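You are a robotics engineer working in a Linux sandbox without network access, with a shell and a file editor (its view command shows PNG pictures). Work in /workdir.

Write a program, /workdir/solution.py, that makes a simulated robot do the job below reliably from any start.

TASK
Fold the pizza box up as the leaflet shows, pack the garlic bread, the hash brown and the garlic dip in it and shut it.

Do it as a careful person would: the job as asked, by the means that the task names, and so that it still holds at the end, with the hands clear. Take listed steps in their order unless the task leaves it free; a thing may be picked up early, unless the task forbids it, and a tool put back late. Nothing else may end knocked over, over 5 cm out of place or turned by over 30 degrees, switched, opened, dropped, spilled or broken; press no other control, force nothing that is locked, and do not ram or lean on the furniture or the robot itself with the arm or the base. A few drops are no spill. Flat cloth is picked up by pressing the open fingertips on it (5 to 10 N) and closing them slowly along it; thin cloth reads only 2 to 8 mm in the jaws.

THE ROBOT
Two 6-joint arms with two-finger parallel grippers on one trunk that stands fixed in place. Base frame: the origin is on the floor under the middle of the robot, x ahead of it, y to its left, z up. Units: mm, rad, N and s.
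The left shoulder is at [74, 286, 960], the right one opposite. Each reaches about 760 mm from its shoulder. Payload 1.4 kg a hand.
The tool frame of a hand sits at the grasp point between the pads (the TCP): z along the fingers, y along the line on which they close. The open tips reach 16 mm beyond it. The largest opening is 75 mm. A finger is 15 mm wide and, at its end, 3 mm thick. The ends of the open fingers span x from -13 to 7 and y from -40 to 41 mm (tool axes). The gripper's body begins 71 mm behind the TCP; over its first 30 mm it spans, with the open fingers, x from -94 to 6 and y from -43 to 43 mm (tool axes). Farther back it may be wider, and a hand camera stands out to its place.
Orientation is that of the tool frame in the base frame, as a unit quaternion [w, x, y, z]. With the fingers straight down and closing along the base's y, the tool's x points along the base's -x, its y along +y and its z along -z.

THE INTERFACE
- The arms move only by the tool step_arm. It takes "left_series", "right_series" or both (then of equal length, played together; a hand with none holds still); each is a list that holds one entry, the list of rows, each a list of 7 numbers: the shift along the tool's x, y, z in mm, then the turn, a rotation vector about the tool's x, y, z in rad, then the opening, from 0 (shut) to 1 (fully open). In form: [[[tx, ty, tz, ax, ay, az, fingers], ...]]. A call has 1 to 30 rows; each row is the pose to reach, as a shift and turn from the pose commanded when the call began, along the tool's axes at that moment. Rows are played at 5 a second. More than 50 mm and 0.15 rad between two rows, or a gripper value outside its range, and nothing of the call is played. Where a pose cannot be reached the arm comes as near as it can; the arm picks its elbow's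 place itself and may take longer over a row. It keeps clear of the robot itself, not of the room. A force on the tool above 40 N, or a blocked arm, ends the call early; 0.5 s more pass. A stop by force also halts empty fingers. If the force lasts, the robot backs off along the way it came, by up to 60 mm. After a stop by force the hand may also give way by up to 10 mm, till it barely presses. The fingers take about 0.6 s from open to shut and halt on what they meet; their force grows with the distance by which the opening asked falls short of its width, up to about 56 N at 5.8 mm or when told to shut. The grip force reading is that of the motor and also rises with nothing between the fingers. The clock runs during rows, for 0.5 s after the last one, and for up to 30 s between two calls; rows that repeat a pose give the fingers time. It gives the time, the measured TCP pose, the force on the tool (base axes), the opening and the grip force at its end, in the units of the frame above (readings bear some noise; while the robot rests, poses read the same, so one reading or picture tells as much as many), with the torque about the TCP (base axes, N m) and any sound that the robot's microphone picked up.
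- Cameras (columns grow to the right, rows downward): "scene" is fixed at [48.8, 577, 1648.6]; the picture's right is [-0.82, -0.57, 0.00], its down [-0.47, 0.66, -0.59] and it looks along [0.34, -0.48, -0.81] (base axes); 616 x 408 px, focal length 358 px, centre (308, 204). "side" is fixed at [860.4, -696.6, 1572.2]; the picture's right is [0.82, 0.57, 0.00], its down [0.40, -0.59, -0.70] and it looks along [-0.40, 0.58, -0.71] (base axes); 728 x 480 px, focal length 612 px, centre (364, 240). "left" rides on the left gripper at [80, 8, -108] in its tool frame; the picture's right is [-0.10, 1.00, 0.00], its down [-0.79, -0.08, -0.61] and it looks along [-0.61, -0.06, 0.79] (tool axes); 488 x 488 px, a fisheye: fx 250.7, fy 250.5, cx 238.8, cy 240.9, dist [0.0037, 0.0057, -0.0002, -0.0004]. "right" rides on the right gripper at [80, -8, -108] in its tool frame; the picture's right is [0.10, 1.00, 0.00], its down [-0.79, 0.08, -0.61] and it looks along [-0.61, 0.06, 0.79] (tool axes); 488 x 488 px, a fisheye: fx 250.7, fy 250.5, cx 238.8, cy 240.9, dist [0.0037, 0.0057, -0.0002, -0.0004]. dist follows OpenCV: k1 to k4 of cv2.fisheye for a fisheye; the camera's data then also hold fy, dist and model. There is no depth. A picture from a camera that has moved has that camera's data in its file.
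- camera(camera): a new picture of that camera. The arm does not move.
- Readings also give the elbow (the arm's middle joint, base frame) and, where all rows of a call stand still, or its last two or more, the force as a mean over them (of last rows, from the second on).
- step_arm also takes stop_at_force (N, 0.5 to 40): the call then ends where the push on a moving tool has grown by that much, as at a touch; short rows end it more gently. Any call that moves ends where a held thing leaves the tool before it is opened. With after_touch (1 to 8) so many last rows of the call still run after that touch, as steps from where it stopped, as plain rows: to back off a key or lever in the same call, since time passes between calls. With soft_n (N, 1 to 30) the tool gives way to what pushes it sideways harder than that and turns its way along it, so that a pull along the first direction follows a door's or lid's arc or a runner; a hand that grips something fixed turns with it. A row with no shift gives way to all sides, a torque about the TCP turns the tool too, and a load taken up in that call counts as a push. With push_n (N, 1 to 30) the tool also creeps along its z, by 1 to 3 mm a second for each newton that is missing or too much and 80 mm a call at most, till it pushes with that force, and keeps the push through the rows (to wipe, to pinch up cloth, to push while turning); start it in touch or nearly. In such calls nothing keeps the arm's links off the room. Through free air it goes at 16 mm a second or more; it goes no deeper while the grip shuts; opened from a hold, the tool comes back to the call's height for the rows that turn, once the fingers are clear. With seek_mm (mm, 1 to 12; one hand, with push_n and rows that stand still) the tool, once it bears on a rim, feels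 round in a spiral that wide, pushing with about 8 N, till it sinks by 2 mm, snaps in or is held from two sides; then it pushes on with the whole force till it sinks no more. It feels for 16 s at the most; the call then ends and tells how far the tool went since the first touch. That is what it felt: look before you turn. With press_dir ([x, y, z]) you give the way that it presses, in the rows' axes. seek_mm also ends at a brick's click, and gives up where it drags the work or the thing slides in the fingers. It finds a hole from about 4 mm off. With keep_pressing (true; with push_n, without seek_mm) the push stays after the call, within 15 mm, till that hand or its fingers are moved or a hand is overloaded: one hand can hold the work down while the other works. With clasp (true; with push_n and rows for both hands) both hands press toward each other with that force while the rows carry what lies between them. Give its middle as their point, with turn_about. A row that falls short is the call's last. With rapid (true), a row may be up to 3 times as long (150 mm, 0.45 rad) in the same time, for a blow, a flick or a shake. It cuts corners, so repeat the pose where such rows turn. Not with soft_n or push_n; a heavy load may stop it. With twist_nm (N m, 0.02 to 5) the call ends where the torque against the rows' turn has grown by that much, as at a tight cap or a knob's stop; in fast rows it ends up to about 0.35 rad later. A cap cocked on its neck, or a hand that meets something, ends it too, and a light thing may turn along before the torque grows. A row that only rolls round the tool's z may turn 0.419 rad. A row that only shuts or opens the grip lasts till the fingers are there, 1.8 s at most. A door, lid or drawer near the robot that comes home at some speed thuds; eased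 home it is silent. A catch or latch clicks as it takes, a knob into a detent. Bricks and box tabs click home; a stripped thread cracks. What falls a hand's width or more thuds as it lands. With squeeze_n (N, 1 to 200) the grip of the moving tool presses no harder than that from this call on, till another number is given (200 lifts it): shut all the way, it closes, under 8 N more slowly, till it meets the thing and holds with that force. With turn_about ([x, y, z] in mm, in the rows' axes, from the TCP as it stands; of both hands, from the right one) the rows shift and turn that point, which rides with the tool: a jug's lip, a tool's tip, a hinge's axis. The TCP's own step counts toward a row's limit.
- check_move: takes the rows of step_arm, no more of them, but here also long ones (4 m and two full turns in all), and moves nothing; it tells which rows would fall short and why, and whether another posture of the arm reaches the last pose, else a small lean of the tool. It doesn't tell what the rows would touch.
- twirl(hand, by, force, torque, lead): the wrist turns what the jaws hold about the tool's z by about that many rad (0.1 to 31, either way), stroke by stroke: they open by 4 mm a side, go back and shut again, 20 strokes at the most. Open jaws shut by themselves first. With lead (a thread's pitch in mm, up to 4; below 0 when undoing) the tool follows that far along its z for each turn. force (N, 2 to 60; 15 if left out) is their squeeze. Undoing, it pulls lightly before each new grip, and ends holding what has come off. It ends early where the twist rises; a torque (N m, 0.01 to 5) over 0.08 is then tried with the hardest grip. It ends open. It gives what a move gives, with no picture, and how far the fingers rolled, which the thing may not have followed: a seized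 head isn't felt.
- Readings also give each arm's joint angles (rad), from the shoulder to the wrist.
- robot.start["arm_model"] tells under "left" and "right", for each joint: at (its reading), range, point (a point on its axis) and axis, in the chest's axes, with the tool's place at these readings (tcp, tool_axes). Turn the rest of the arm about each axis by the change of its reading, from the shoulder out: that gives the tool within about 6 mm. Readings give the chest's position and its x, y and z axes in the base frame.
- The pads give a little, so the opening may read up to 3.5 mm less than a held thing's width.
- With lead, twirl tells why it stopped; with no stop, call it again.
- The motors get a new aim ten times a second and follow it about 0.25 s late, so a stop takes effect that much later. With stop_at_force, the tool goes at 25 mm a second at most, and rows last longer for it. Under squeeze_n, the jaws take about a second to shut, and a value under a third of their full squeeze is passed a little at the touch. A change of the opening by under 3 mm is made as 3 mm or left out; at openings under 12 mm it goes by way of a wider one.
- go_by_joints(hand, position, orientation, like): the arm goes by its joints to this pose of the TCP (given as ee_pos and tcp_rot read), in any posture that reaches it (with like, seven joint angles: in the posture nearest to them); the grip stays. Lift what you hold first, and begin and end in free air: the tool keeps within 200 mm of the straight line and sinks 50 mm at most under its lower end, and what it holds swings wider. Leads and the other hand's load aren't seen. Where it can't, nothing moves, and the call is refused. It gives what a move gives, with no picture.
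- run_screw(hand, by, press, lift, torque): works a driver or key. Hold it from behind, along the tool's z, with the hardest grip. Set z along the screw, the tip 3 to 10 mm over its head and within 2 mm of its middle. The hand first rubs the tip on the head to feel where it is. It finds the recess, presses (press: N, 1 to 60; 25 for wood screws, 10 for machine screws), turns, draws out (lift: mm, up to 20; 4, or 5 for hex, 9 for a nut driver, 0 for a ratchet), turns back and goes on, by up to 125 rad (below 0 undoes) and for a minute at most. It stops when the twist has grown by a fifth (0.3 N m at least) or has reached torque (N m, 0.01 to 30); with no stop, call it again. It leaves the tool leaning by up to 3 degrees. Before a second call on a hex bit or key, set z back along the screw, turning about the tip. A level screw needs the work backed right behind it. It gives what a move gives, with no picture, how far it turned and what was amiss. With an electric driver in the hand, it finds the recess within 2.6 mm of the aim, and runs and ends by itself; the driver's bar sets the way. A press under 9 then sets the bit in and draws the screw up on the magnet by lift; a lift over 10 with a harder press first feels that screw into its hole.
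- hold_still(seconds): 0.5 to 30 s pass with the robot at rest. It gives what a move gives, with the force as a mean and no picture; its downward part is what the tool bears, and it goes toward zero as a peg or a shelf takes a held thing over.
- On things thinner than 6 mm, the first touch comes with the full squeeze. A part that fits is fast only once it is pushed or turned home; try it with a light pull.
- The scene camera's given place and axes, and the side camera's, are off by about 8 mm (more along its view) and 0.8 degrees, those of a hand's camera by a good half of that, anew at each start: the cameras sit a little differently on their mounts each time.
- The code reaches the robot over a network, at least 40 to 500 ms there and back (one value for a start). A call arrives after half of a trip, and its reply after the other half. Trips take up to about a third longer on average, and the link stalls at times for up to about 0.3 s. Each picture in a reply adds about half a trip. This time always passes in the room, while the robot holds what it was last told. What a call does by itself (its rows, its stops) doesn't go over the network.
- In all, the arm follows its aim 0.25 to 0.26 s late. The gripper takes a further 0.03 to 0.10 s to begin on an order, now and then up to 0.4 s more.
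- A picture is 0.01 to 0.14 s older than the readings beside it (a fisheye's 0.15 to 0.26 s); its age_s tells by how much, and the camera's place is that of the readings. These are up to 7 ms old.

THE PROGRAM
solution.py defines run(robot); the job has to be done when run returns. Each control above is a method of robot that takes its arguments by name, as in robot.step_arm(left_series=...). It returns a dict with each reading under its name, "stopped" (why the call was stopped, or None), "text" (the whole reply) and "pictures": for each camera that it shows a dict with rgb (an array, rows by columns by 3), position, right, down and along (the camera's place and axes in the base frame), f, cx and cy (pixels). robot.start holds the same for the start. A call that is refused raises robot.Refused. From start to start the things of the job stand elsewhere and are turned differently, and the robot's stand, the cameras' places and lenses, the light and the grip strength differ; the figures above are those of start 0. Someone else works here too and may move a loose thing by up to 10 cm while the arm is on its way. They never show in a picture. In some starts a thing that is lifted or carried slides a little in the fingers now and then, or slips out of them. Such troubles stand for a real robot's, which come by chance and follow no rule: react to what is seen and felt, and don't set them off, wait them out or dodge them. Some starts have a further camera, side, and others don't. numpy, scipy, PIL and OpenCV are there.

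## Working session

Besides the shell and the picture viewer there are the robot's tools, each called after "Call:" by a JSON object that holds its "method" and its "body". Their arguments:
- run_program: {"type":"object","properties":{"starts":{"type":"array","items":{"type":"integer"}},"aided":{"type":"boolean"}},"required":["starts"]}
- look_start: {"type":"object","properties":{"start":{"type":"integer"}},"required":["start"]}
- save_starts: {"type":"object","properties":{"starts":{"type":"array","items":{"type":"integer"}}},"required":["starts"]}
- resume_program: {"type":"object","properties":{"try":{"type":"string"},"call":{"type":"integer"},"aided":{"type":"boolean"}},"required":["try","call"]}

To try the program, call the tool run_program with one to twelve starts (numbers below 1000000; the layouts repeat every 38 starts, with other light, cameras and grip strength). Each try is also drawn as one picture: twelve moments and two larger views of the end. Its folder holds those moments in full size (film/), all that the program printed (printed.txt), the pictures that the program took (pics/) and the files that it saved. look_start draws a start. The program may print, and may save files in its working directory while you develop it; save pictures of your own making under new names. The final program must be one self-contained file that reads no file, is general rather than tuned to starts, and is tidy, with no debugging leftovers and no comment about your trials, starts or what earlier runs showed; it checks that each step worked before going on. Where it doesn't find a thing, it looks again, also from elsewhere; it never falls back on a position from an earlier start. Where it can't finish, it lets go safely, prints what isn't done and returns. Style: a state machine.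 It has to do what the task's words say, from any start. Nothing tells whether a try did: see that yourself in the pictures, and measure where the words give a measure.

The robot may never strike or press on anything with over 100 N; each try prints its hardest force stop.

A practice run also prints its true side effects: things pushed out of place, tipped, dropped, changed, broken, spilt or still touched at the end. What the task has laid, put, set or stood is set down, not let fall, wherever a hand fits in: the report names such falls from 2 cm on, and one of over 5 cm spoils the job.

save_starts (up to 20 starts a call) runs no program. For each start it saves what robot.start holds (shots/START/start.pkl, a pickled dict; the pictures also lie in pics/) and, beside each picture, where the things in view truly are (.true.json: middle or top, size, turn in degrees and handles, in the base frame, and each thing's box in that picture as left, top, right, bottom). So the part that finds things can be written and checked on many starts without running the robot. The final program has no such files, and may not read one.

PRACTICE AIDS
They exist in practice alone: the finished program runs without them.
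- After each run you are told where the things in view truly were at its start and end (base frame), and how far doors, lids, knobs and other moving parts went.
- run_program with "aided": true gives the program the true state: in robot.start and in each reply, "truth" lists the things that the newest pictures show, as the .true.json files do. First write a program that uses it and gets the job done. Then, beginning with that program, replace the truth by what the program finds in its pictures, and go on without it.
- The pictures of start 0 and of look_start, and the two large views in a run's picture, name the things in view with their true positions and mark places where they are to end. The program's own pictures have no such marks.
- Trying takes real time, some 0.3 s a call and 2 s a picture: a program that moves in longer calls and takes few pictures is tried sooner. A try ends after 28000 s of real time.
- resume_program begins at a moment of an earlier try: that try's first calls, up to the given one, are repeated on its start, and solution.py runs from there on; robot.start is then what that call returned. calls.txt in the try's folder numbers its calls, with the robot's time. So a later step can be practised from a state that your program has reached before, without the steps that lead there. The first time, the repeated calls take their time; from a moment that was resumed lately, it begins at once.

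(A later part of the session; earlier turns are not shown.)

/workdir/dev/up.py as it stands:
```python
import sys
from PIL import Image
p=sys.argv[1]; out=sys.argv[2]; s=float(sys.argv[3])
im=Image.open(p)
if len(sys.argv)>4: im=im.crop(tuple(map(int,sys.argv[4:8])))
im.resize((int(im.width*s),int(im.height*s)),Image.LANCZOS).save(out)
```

View /workdir/view/m_side0.png

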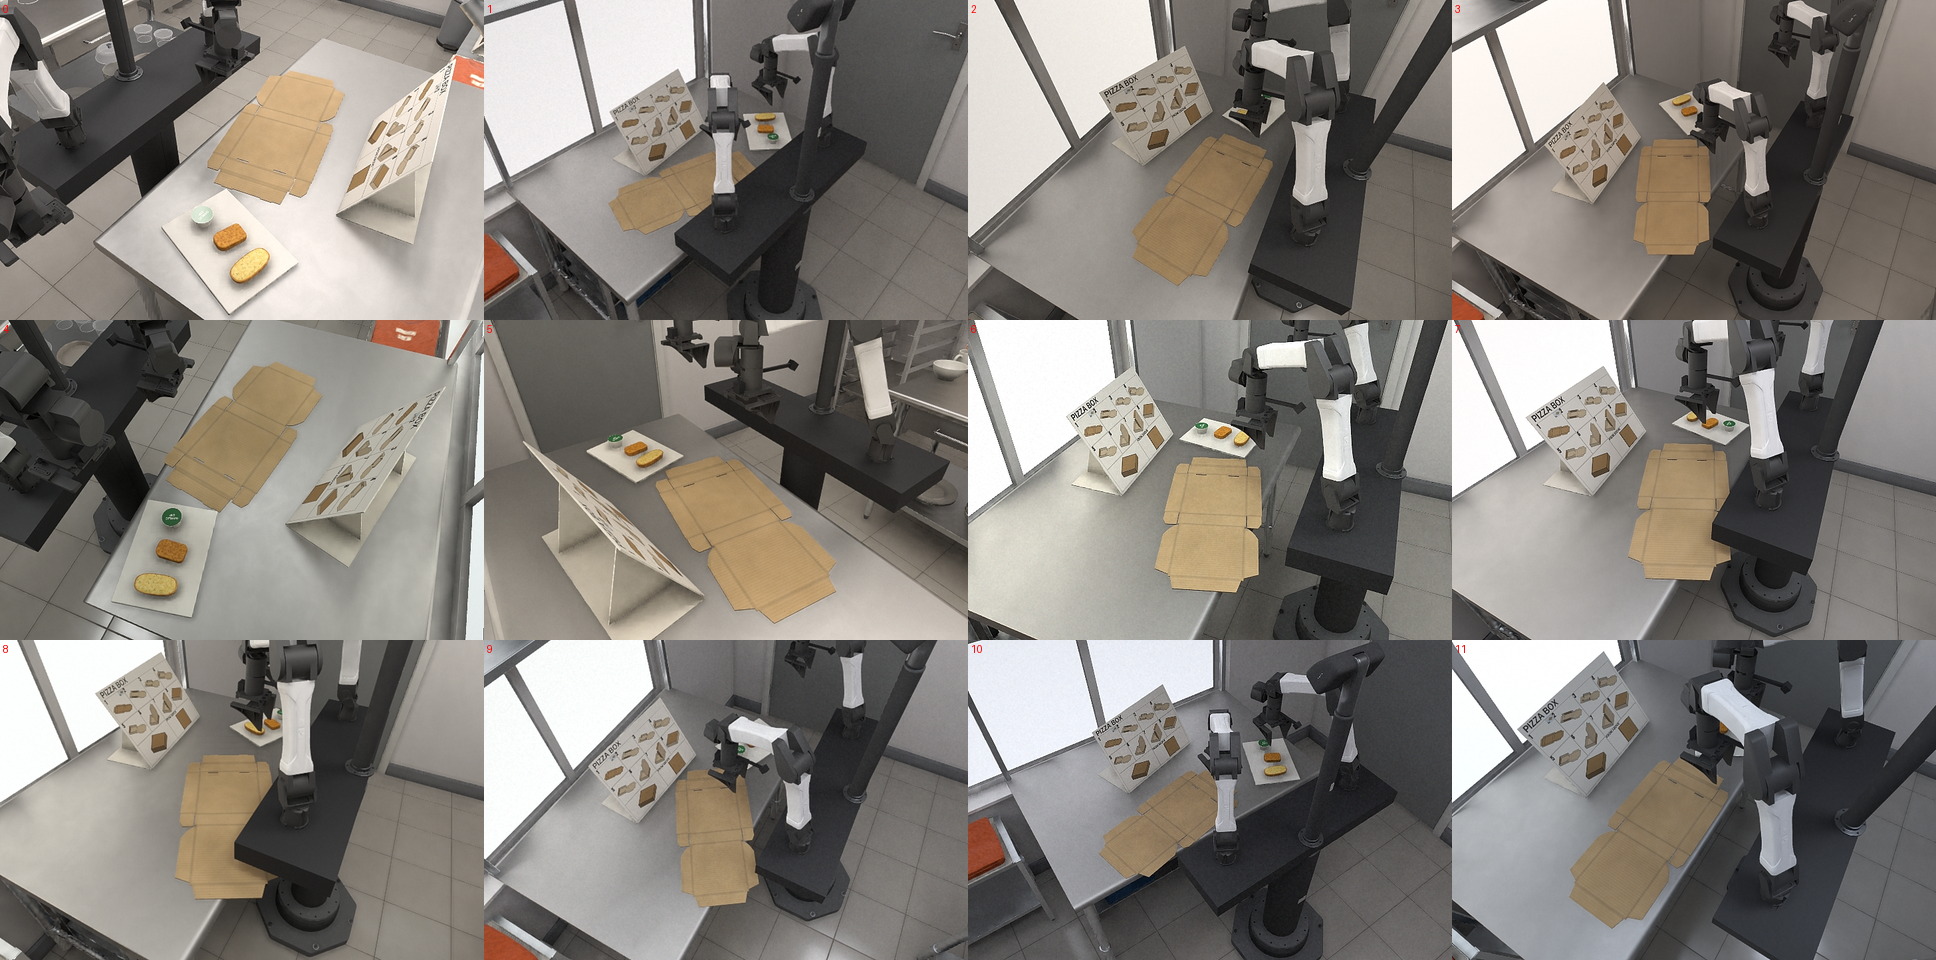

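View /workdir/view/m_scene0.png

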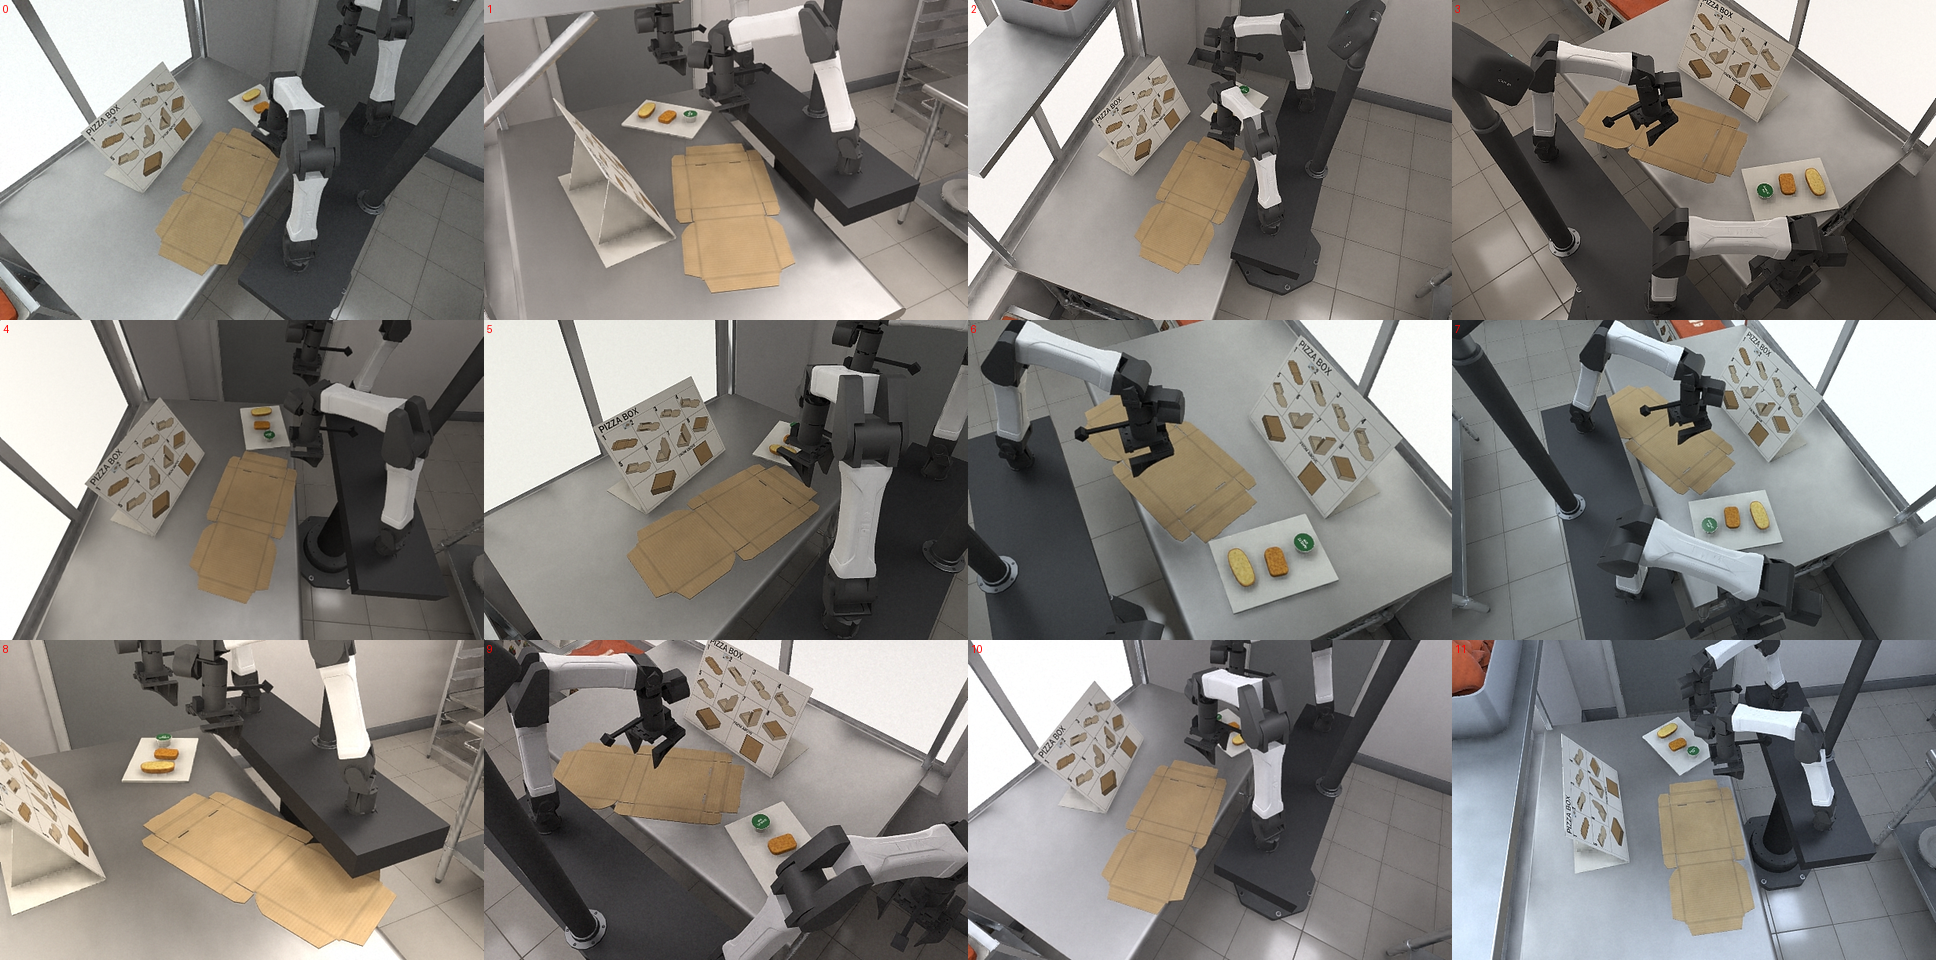

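```bash
cd /workdir; cat > dev/base.py <<'E'
import math, time, pickle
import numpy as np
import cv2
from scipy.spatial.transform import Rotation as Rot

def unit(v):
    v=np.asarray(v,float); return v/np.linalg.norm(v)
def quat_to_mat(q):
    return Rot.from_quat([q[1],q[2],q[3],q[0]]).as_matrix()
def mat_to_quat(R):
    x,y,z,w=Rot.from_matrix(R).as_quat(); return [w,x,y,z]
def rot(axis,a):
    return Rot.from_rotvec(unit(axis)*a).as_matrix()
def frame(z,y=None,x=None):
    z=unit(z)
    if y is not None:
        y=np.asarray(y,float); y=unit(y-z*(y@z)); x=np.cross(y,z)
    else:
        x=np.asarray(x,float); x=unit(x-z*(x@z)); y=np.cross(z,x)
    return np.column_stack([x,y,z])

class Rig:
    def __init__(s,robot):
        s.r=robot; s.last=robot.start
        s.cmd={h:(np.array(s.last[h+'_ee_pos']),quat_to_mat(s.last[h+'_tcp_rot'])) for h in('left','right')}
        s.grip={h:s.last[h+'_gripper_width']/75 for h in('left','right')}
    def pos(s,h): return np.array(s.last[h+'_ee_pos'])
    def R(s,h): return quat_to_mat(s.last[h+'_tcp_rot'])
    def move(s,h,p,R=None,g=None,step=40,astep=0.14,hold=0,**kw):
        p0,R0=s.cmd[h]; p=np.asarray(p,float)
        if R is None:R=R0
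        if g is None:g=s.grip[h]
        rv=Rot.from_matrix(R0.T@R).as_rotvec()
        n=max(1,int(math.ceil(max(np.linalg.norm(p-p0)/step,np.linalg.norm(rv)/astep))))
        poses=[(p0+(p-p0)*k/n,R0@Rot.from_rotvec(rv*k/n).as_matrix()) for k in range(1,n+1)]
        poses+=[poses[-1]]*hold
        for i in range(0,len(poses),30):
            a,A=s.cmd[h]
            rows=[[*(A.T@(q-a)),*Rot.from_matrix(A.T@Q).as_rotvec(),g] for q,Q in poses[i:i+30]]
            s.last=s.r.step_arm(**{h+'_series':[[[float(v) for v in r] for r in rows]]},**kw)
            s.cmd[h]=poses[i:i+30][-1]
        s.grip[h]=g
        return s.last
E
cat > dev/e1.py <<'E'
def run(robot):
    g=Rig(robot)
    print(robot.start.get('truth'))
    # look at the leaflet with the left hand
    r=g.move('left',[480,100,930],frame([0.55,0.1,-0.8],y=[-0.2,1,0]))
    print(r['text']); print(r.keys(), r['pictures'].keys())
    r=robot.camera(camera='left'); print(r['text']); print(r.keys())
    r=g.move('left',[600,130,1000],frame([0.3,0.05,-0.9],y=[-0.2,1,0]))
    r=robot.camera(camera='left'); print(r['text'])
    r=g.move('left',[640,60,900],frame([0.3,0.05,-0.9],y=[-0.2,1,0]))
    r=robot.camera(camera='left'); print(r['text'])
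    r=g.move('left',[620,220,900],frame([0.3,0.05,-0.9],y=[-0.2,1,0]))
    r=robot.camera(camera='left'); print(r['text'])
    r=g.move('left',[400,250,950],frame([0,0,-1],y=[0,1,0]))
    r=g.move('right',[500,-350,1100],frame([0.5,0.3,0],y=[0,0,1]))
    r=robot.camera(camera='side'); print(r['text'])
    r=robot.camera(camera='scene')
    r=robot.check_move(left_series=[[[0,0,100,0,0,0,1],[0,0,1000,0,0,0,1]]]); print(r)
E
cat dev/base.py dev/e1.py > solution.py
python3 - <<'E'
import json
for s in (0,):
    for t in json.load(open(f'/workdir/shots/{s}/pics/000_side.true.json'))['things']: pass
E
python3 dev/up.py shots/6/pics/000_side.png view/a.png 5 130 50 330 270
```

```text
(no output)
```

View /workdir/view/a.png

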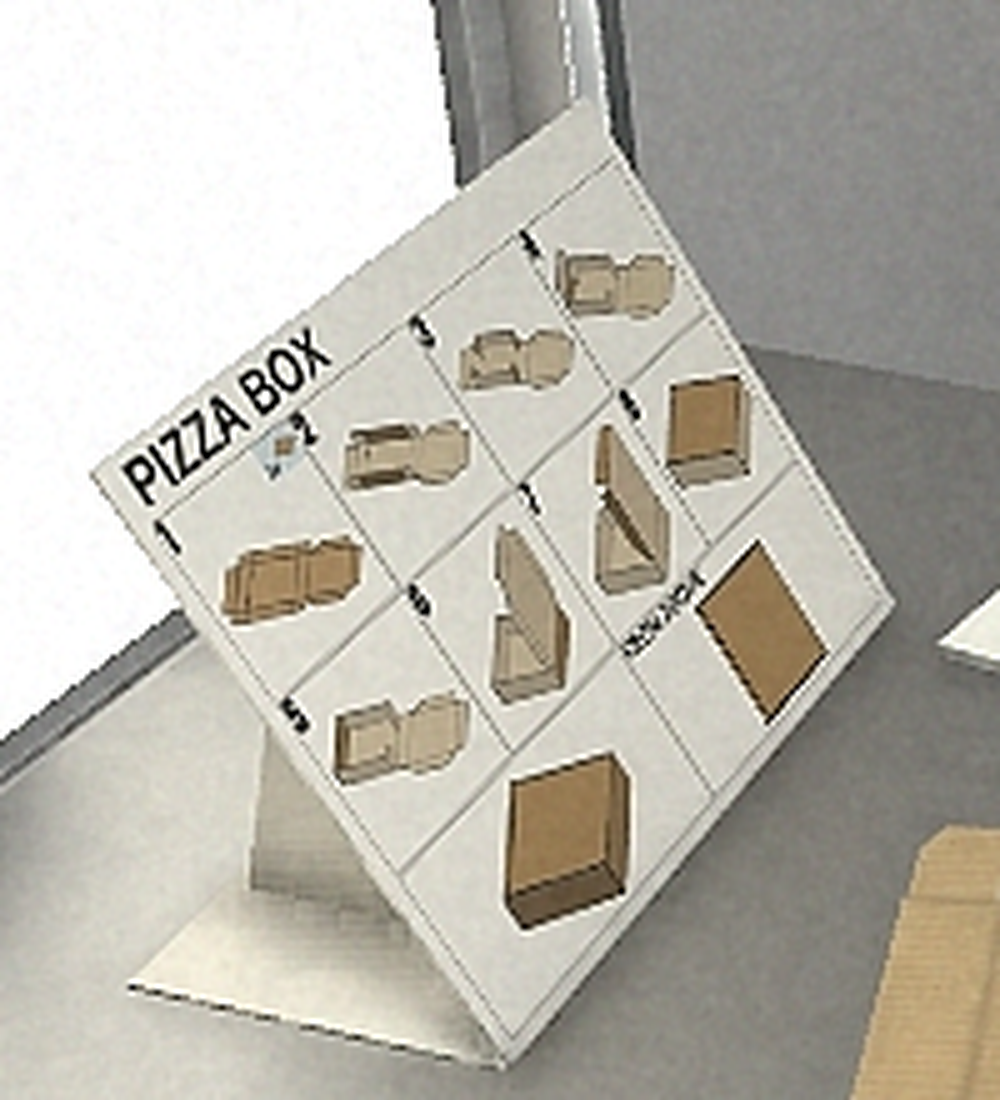

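```bash
cd /workdir; cat > dev/camutil.py <<'E'
import numpy as np, json, cv2
def ray(c,u,v):
    x=(u-c['cx'])/c['f']; y=(v-c['cy'])/c.get('fy',c['f'])
    if c.get('model')=='fisheye':
        p=cv2.fisheye.undistortPoints(np.array([[[u,v]]],float),np.array([[c['f'],0,c['cx']],[0,c['fy'],c['cy']],[0,0,1]]),np.array(c['dist']))[0,0]; x,y=p
    d=np.array(c['right'])*x+np.array(c['down'])*y+np.array(c['along']); return d/np.linalg.norm(d)
def onz(c,u,v,z):
    d=ray(c,u,v); p=np.array(c['position']); return p+d*(z-p[2])/d[2]
def tri(obs):
    A=np.zeros((3,3));b=np.zeros(3)
    for c,u,v in obs:
        d=ray(c,u,v);M=np.eye(3)-np.outer(d,d);A+=M;b+=M@np.array(c['position'])
    return np.linalg.solve(A,b)
E
python3 - <<'E'
import sys; sys.path.insert(0,'dev')
from camutil import *
sc=json.load(open('shots/0/pics/000_scene.json')); sd=json.load(open('shots/0/pics/000_side.json'))
print(onz(sc,181,246,742),onz(sc,258,154,742),onz(sd,506,323,742))
print(tri([(sc,103,169),(sd,684,83)]))
print(onz(sd,141,362,740),onz(sd,485,58,740))
E
```

```text
[639.86001785 372.73887202 742.        ] [691.97826916 -36.19602305 742.        ] [703.26454027 -47.15498835 742.        ]
[ 782.28235364  393.33027043 1004.77124687]
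[ 256.28949536 -446.60245678  740.        ] [271.68048928 736.29307243 740.        ]
```

```bash
cd /workdir; cat > dev/e1.py <<'E'
def run(robot):
    g=Rig(robot)
    print(robot.start.get('truth'))
    R=frame([0.55,0.08,-0.8],y=[-0.13,1,0])
    r=g.move('left',[520,170,930],R)
    print(r['text']); print(r.keys(), r['pictures'].keys())
    for p in ([660,290,930],[675,180,930],[690,70,930],[660,70,860],[645,180,860],[630,280,860]):
        r=g.move('left',p,R,hold=2)
        r=robot.camera(camera='left'); print(r['left_ee_pos'] if 'left_ee_pos' in r else r.keys())
    print(r['text'])
    r=g.move('left',[400,250,950],frame([0,0,-1],y=[0,1,0]))
    r=g.move('right',[500,-350,1100],frame([0.5,0.3,0],y=[0,0,1]))
    r=robot.camera(camera='side'); print(r['text'])
    r=robot.camera(camera='scene')
    r=robot.check_move(left_series=[[[0,0,100,0,0,0,1],[0,0,1000,0,0,0,1]]]); print(r)
E
cat dev/base.py dev/e1.py > solution.py
```

```text
(no output)
```

Call:
{"method": "run_program", "body": {"starts": [0], "aided": true}}

```text
start 0: the program ran to its end; ended at 17 s after 18 calls; force stops 0; side effects: none; picture: runs/003_start0/film.png
truly, at the start (base frame, mm): pizza box middle [433.0, 95.0, 741.0], turned 11.0 degrees; garlic bread middle [609.0, -292.0, 760.0], turned -103.0 degrees; pizza box inside top [432.0, 97.0, 743.0], turned 11.0 degrees; hash brown middle [526.0, -255.0, 759.0], turned -113.0 degrees; garlic dip middle [441.0, -250.0, 764.0], turned -95.0 degrees; pizza box left side middle [309.0, 70.0, 741.0], turned to 0.0 degrees (shut 90.0, open 0.0); pizza box left front ear middle [336.0, -59.0, 741.0], turned to -0.0 degrees (shut 90.0, open 0.0); pizza box left back ear middle [284.0, 198.0, 741.0], turned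 to 0.0 degrees (shut 90.0, open 0.0); pizza box front wall middle [458.0, -33.0, 741.0], turned to -0.0 degrees (shut 90.0, open 0.0); pizza box wall top middle [464.0, -60.0, 741.0], turned to 0.0 degrees (shut 90.0, open 0.0); pizza box back wall middle [407.0, 223.0, 741.0], turned to -0.0 degrees (shut 90.0, open 0.0); pizza box inner wall middle [469.0, -86.0, 741.0], turned to 0.0 degrees (shut 90.0, open 0.0); pizza box left lid wing middle [268.0, 327.0, 741.0], turned to 0.0 degrees (shut 90.0, open 0.0); pizza box right side middle [556.0, 120.0, 741.0], turned to 0.0 degrees (shut 90.0, open 0.0); pizza box right front ear middle [582.0, -10.0, 741.0], turned to 0.0 degrees (shut 90.0, open 0.0); pizza box lid middle [382.0, 347.0, 741.0], turned to 0.0 degrees (shut 90.0, open 0.0)
truly, at the end (base frame, mm): pizza box middle [433.0, 95.0, 741.0], turned 11.0 degrees; garlic bread middle [609.0, -292.0, 760.0], turned -103.0 degrees; pizza box inside top [432.0, 97.0, 743.0], turned 11.0 degrees; hash brown middle [526.0, -255.0, 759.0], turned -113.0 degrees; garlic dip middle [441.0, -250.0, 764.0], turned -95.0 degrees; pizza box lid flap middle [358.0, 465.0, 741.0], turned to 0.0 degrees (shut 90.0, open 0.0); pizza box lid middle [382.0, 347.0, 741.0], turned to 0.0 degrees (shut 90.0, open 0.0); pizza box right lid wing middle [495.0, 373.0, 741.0], turned to 0.0 degrees (shut 90.0, open 0.0); pizza box left lid wing middle [268.0, 327.0, 741.0], turned to 0.0 degrees (shut 90.0, open 0.0); pizza box back wall middle [407.0, 223.0, 741.0], turned to -0.0 degrees (shut 90.0, open 0.0); pizza box right back ear middle [530.0, 248.0, 741.0], turned to 0.0 degrees (shut 90.0, open 0.0); pizza box left back ear middle [284.0, 198.0, 741.0], turned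 to 0.0 degrees (shut 90.0, open 0.0); order board middle [528.0, -266.0, 745.0], turned -107.0 degrees; pizza box right side middle [556.0, 120.0, 741.0], turned to 0.0 degrees (shut 90.0, open 0.0); pizza box left side middle [309.0, 70.0, 741.0], turned to 0.0 degrees (shut 90.0, open 0.0); pizza box inner wall middle [469.0, -86.0, 741.0], turned to 0.0 degrees (shut 90.0, open 0.0)
truly, parts that move: pizza box left side turns from 90 (shut) to 0 (open) degrees: 0 at the start, 0 to 0 on the way, 0 at the end; pizza box left front ear turns from 90 (shut) to 0 (open) degrees: -0 at the start, -0 to -0 on the way, -0 at the end; pizza box left back ear turns from 90 (shut) to 0 (open) degrees: 0 at the start, 0 to 0 on the way, 0 at the end; pizza box front wall turns from 90 (shut) to 0 (open) degrees: -0 at the start, -0 to -0 on the way, -0 at the end; pizza box wall top turns from 90 (shut) to 0 (open) degrees: 0 at the start, 0 to 0 on the way, 0 at the end; pizza box back wall turns from 90 (shut) to 0 (open) degrees: -0 at the start, -0 to -0 on the way, -0 at the end; pizza box inner wall turns from 90 (shut) to 0 (open) degrees: 0 at the start, 0 to 0 on the way, 0 at the end; pizza box left lid wing turns from 90 (shut) to 0 (open) degrees: 0 at the start, 0 to 0 on the way, 0 at the end
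6.0], 'yaw': 11.0}, {'name': 'hash brown', 'centre': [526.0, -255.0, 759.0], 'size': [76.0, 48.0, 18.0], 'yaw': -113.0, 'tilt': 0, 'foot_top_z': [750.0, 768.0]}, {'name': 'garlic dip', 'centre': [441.0, -250.0, 764.0], 'size': [53.0, 53.0, 28.0], 'yaw': -95.0, 'tilt': 0, 'foot_top_z': [750.0, 778.0]}, {'name': 'pizza box lid flap', 'centre': [358.0, 465.0, 741.0], 'handles': [[356.0, 477.0, 741.0]], 'moves': 'turns', 'axis': [0.98, 0.2, 0.0], 'pivot': [362.0, 446.0, 741.0], 'now': 0.0, 'shut_open': [90.0, 0.0]}, {'name': 'pizza box lid', 'centre': [382.0, 347.0, 741.0], 'moves': 'turns', 'axis': [0.98, 0.2, 0.0], 'pivot': [402.0, 247.0, 741.0], 'now': 0.0, 'shut_open': [90.0, 0.0]}, {'name': 'pizza box right lid wing', 'centre': [495.0, 373.0, 741.0], 'handles': [[506.0, 386.0, 741.0]], 'moves': 'turns', 'axis': [0.2, -0.98, 0.0], 'pivot': [477.0, 366.0, 741.0], 'now': 0.0, 'shut_open': [90.0, 0.0]}, {'name': 'pizza box left lid wing', 'centre': [268.0, 327.0, 741.0], 'handles': [[253.0, 335.0, 741.0]], 'moves': 'turns', 'axis': [-0.2, 0.98, 0.0], 'pivot': [287.0, 327.0, 741.0], 'now': 0.0, 'shut_open': [90.0, 0.0]}, {'name': 'pizza box back wall', 'centre': [407.0, 223.0, 741.0], 'moves': 'turns', 'axis': [0.98, 0.2, 0.0], 'pivot': [411.0, 200.0, 741.0], 'now': -0.0, 'shut_open': [90.0, 0.0]}, {'name': 'pizza box right back ear', 'centre': [530.0, 248.0, 741.0], 'handles': [[522.0, 267.0, 741.0]], 'moves': 'turns', 'axis': [0.98, 0.2, 0.0], 'pivot': [536.0, 221.0, 741.0], 'now': 0.0, 'shut_open': [90.0, 0.0]}, {'name': 'pizza box left back ear', 'centre': [284.0, 198.0, 741.0], 'handles': [[289.0, 220.0, 741.0]], 'moves': 'turns', 'axis': [0.98, 0.2, 0.0], 'pivot': [288.0, 172.0, 741.0], 'now': 0.0, 'shut_open': [90.0, 0.0]}, {'name': 'order board', 'centre': [528.0, -266.0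, 745.0], 'size': [200.0, 280.0, 10.0], 'yaw': -107.0, 'tilt': 0, 'foot_top_z': [740.0, 750.0]}, {'name': 'pizza box right side', 'centre': [556.0, 120.0, 741.0], 'moves': 'turns', 'axis': [0.2, -0.98, 0.0], 'pivot': [532.0, 115.0, 741.0], 'now': 0.0, 'shut_open': [90.0, 0.0]}, {'name': 'pizza box left side', 'centre': [309.0, 70.0, 741.0], 'moves': 'turns', 'axis': [-0.2, 0.98, 0.0], 'pivot': [333.0, 75.0, 741.0], 'now': 0.0, 'shut_open': [90.0, 0.0]}, {'name': 'pizza box inner wall', 'centre': [469.0, -86.0, 741.0], 'handles': [[472.0, -101.0, 741.0]], 'moves': 'turns', 'axis': [-0.98, -0.2, 0.0], 'pivot': [464.0, -63.0, 741.0], 'now': 0.0, 'shut_open': [90.0, 0.0]}], 'pictures': {}}
```

```bash
cd /workdir; ls runs/003_start0 runs/003_start0/pics runs/003_start0/film; cat runs/003_start0/calls.txt | cut -c1-200; grep -v "^{\|^\[" runs/003_start0/printed.txt | cut -c1-300 | head -70; tail -1 runs/003_start0/printed.txt | cut -c1-900
```

```text
runs/003_start0:
calls.txt
film
film.png
pics
printed.txt
solution.py

runs/003_start0/film:
00_0s.png
01_0s.png
02_5s.png
03_5s.png
04_11s.png
05_11s.png
06_17s.png
07_17s.png
08_17s.png
09_17s.png
10_17s.png
11_17s.png

runs/003_start0/pics:
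000_left.json
000_left.png
000_right.json
000_right.png
000_scene.json
000_scene.png
000_side.json
000_side.png
003_left.json
003_left.png
006_left.json
006_left.png
008_left.json
008_left.png
010_left.json
010_left.png
012_left.json
012_left.png
015_left.json
015_left.png
019_side.json
019_side.png
020_scene.json
020_scene.png
1 2.2 s step_arm
2 4.2 s step_arm
3 4.3 s camera
4 5.2 s step_arm
5 5.3 s camera
6 6.1 s step_arm
7 6.2 s camera
8 7.9 s step_arm
9 8.0 s camera
10 9.6 s step_arm
11 9.7 s camera
12 11.4 s step_arm
13 11.5 s camera
14 13.5 s step_arm
15 16.9 s step_arm
16 17.0 s camera
17 17.2 s camera
18 17.4 s check_move
t: 2.2
left_ee_pos: [518.0, 172.0, 931.8]
left_tcp_rot: [0.296, -0.063, 0.953, 0.022]
left_force: [-1.9, 1.0, 0.2]
left_moment: [-0.02, 0.01, 0.05]
left_gripper_width: 75.0
left_gripper_force: 0.0
left_joint angles: [0.328, 0.454, 0.0, 1.518, 0.62, 1.829, 0.387]
left_elbow: [189.0, 256.1, 1196.8]
right_ee_pos: [284.5, -568.9, 952.6]
right_tcp_rot: [0.0, 0.002, 1.0, -0.004]
right_force: [-0.5, -0.1, 0.6]
right_moment: [-0.02, -0.02, -0.02]
right_gripper_width: 75.0
right_gripper_force: 0.1
right_joint angles: [-0.784, 0.415, 0.0, 1.429, 1.29, 1.578, -0.78]
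right_elbow: [150.0, -389.2, 1202.1]
left joints allow a turn about the tool's z of: [2.443, -1.571]
chest position: [0.2, -0.1, 959.9]
chest axes: [[1.0, 0.0, 0.0], [0.0, 1.0, 0.0], [0.0, 0.0, 1.0]]
dict_keys(['stopped', 'text', 't', 'left_ee_pos', 'left_tcp_rot', 'left_force', 'left_moment', 'left_gripper_width', 'left_gripper_force', 'left_joint angles', 'left_elbow', 'right_ee_pos', 'right_tcp_rot', 'right_force', 'right_moment', 'right_gripper_width', 'right_gripper_force', 'right_joint ang
dict_keys(['stopped', 'text', 'taken', 'truth', 'pictures'])
dict_keys(['stopped', 'text', 'taken', 'truth', 'pictures'])
dict_keys(['stopped', 'text', 'taken', 'truth', 'pictures'])
dict_keys(['stopped', 'text', 'taken', 'truth', 'pictures'])
dict_keys(['stopped', 'text', 'taken', 'truth', 'pictures'])
dict_keys(['stopped', 'text', 'taken', 'truth', 'pictures'])
taken
taken
{'stopped': None, 'text': 'left hand would fall short: row 2 (row 2: joint 2 at its end (1 is at the shoulder); short by 433.0 mm and 0.0 rad; no clear posture reaches the last pose from here)', 'left hand would fall short': 'row 2 (row 2: joint 2 at its end (1 is at the shoulder); short by 433.0 mm and 0.0 rad; no clear posture reaches the last pose from here)', 'truth': [{'name': 'pizza box', 'centre': [433.0, 95.0, 741.0], 'size': [203.0, 213.0, 3.0], 'yaw': 11.0, 'tilt': 0, 'foot_top_z': [740.0, 743.0]}, {'name': 'garlic bread', 'centre': [609.0, -292.0, 760.0], 'size': [104.0, 49.0, 21.0], 'yaw': -103.0, 'tilt': 0, 'foot_top_z': [750.0, 771.0]}, {'name': 'pizza box inside', 'top': [432.0, 97.0, 743.0], 'size': [176.0, 176.0], 'yaw': 11.0}, {'name': 'hash brown', 'centre': [526.0, -255.0, 759.0], 'size': [76.0, 48.0, 18.0], 'yaw': -113.0, 'tilt': 0, 'foot_top_z': [750.0, 768.0]}, {'n
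```

```bash
cd /workdir; python3 - <<'E'
import sys; sys.path.insert(0,'dev')
from camutil import *
from PIL import Image
M=Image.new('RGB',(488*3,488*2))
for i,n in enumerate(['003','006','008','010','012','015']):
    M.paste(Image.open(f'runs/003_start0/pics/{n}_left.png'),((i%3)*488,(i//3)*488))
M.save('view/a.png')
E
```

```text
(no output)
```

View /workdir/view/a.png

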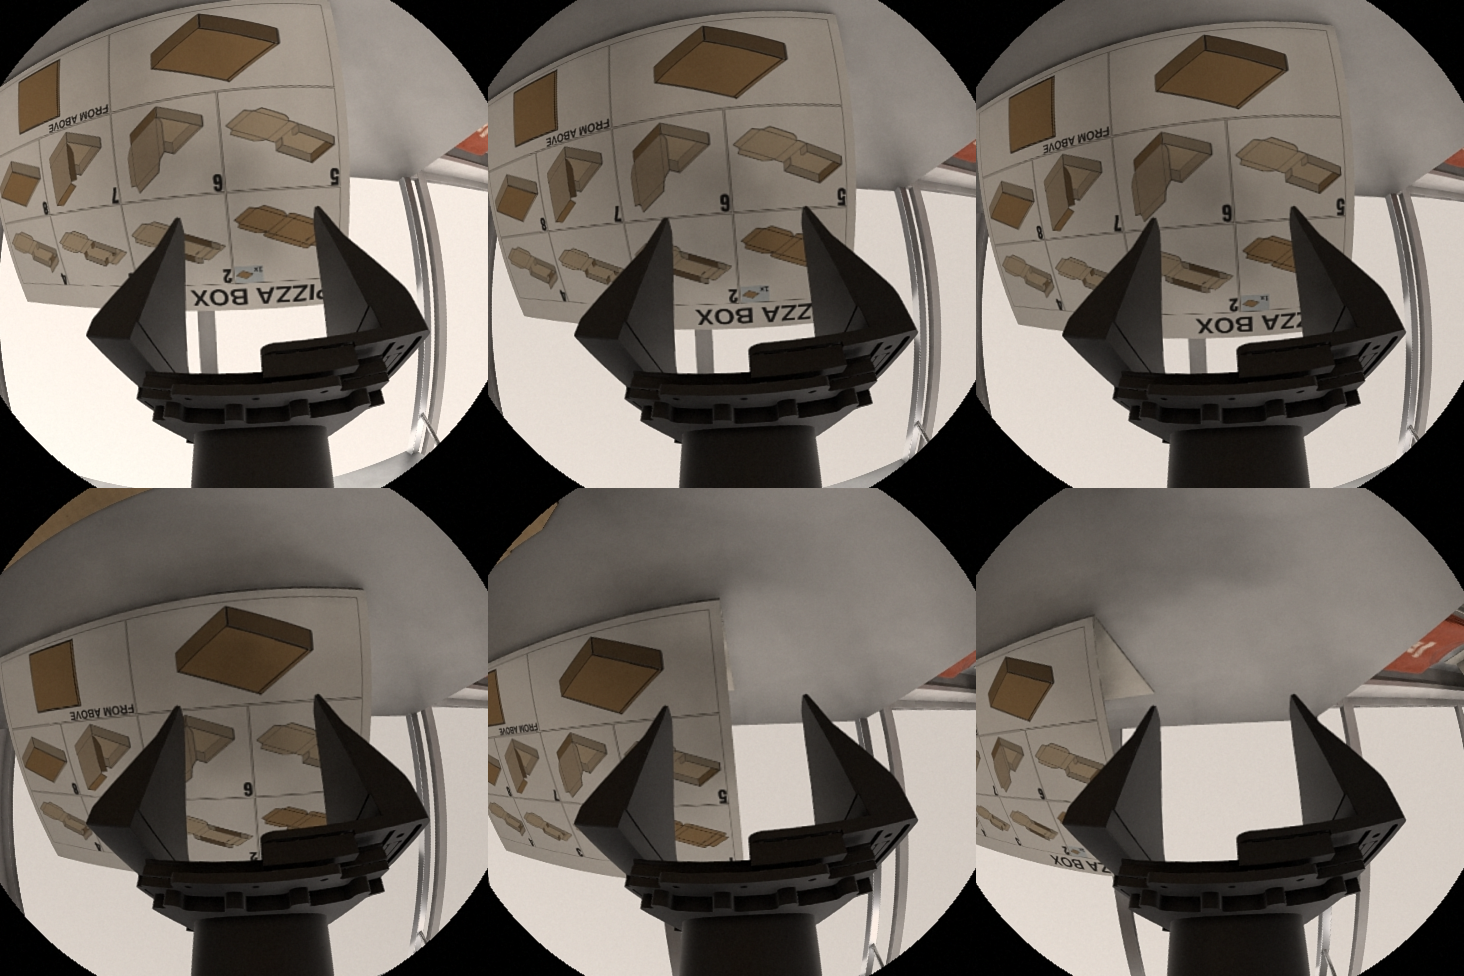

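View /workdir/runs/003_start0/film.png

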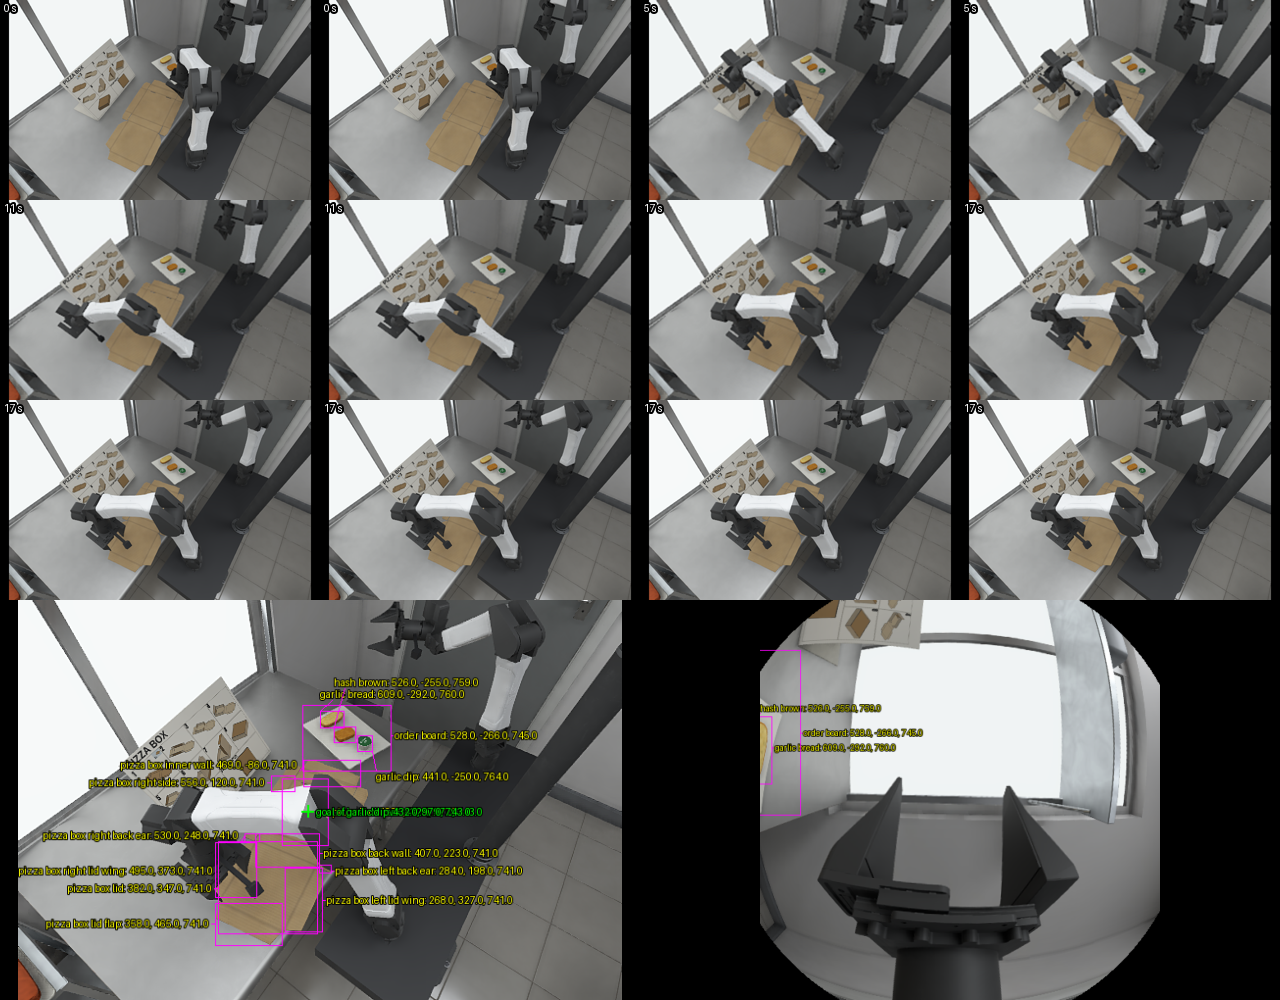

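```bash
cd /workdir; cat >> dev/camutil.py <<'E'
def proj(c,P):
    P=np.asarray(P,float); d=P-np.array(c['position'])
    x=d@np.array(c['right']); y=d@np.array(c['down']); z=d@np.array(c['along'])
    if c.get('model')=='fisheye':
        r=np.hypot(x,y)+1e-9; t=np.arctan2(r,z); k=c['dist']
        td=t*(1+k[0]*t**2+k[1]*t**4+k[2]*t**6+k[3]*t**8)
        return np.stack([c['cx']+c['f']*td*x/r,c['cy']+c['fy']*td*y/r],-1)
    return np.stack([c['cx']+c['f']*x/z,c['cy']+c['f']*y/z],-1)
def ortho(c,img,o,ex,ey,w,h,s):
    u,v=np.meshgrid(np.arange(int(w*s))/s,np.arange(int(h*s))/s)
    P=np.array(o)+u[...,None]*np.array(ex)+v[...,None]*np.array(ey)
    q=proj(c,P).astype(np.float32)
    return cv2.remap(img,q[...,0],q[...,1],cv2.INTER_CUBIC)
E
python3 - <<'E'
import sys; sys.path.insert(0,'dev')
from camutil import *
ex=np.array([57,-413,0.]);ex/=np.linalg.norm(ex)
ey=np.array([640-782,373-393,742-1005.]);ey/=np.linalg.norm(ey)
o=np.array([782,393,1005.])-ex*20
out=[]
for n in ['003','008']:
    c=json.load(open(f'runs/003_start0/pics/{n}_left.json')); im=cv2.imread(f'runs/003_start0/pics/{n}_left.png')
    print(c['position'])
    out.append(ortho(c,im,o+ey*20,ex,ey,450,200,3.6))
cv2.imwrite('view/a.png',np.clip(np.vstack(out)*1.7,0,255).astype(np.uint8))
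E
```

```text
[527.5, 279.4, 961.8]
[532.9, 255.9, 966.9]
```

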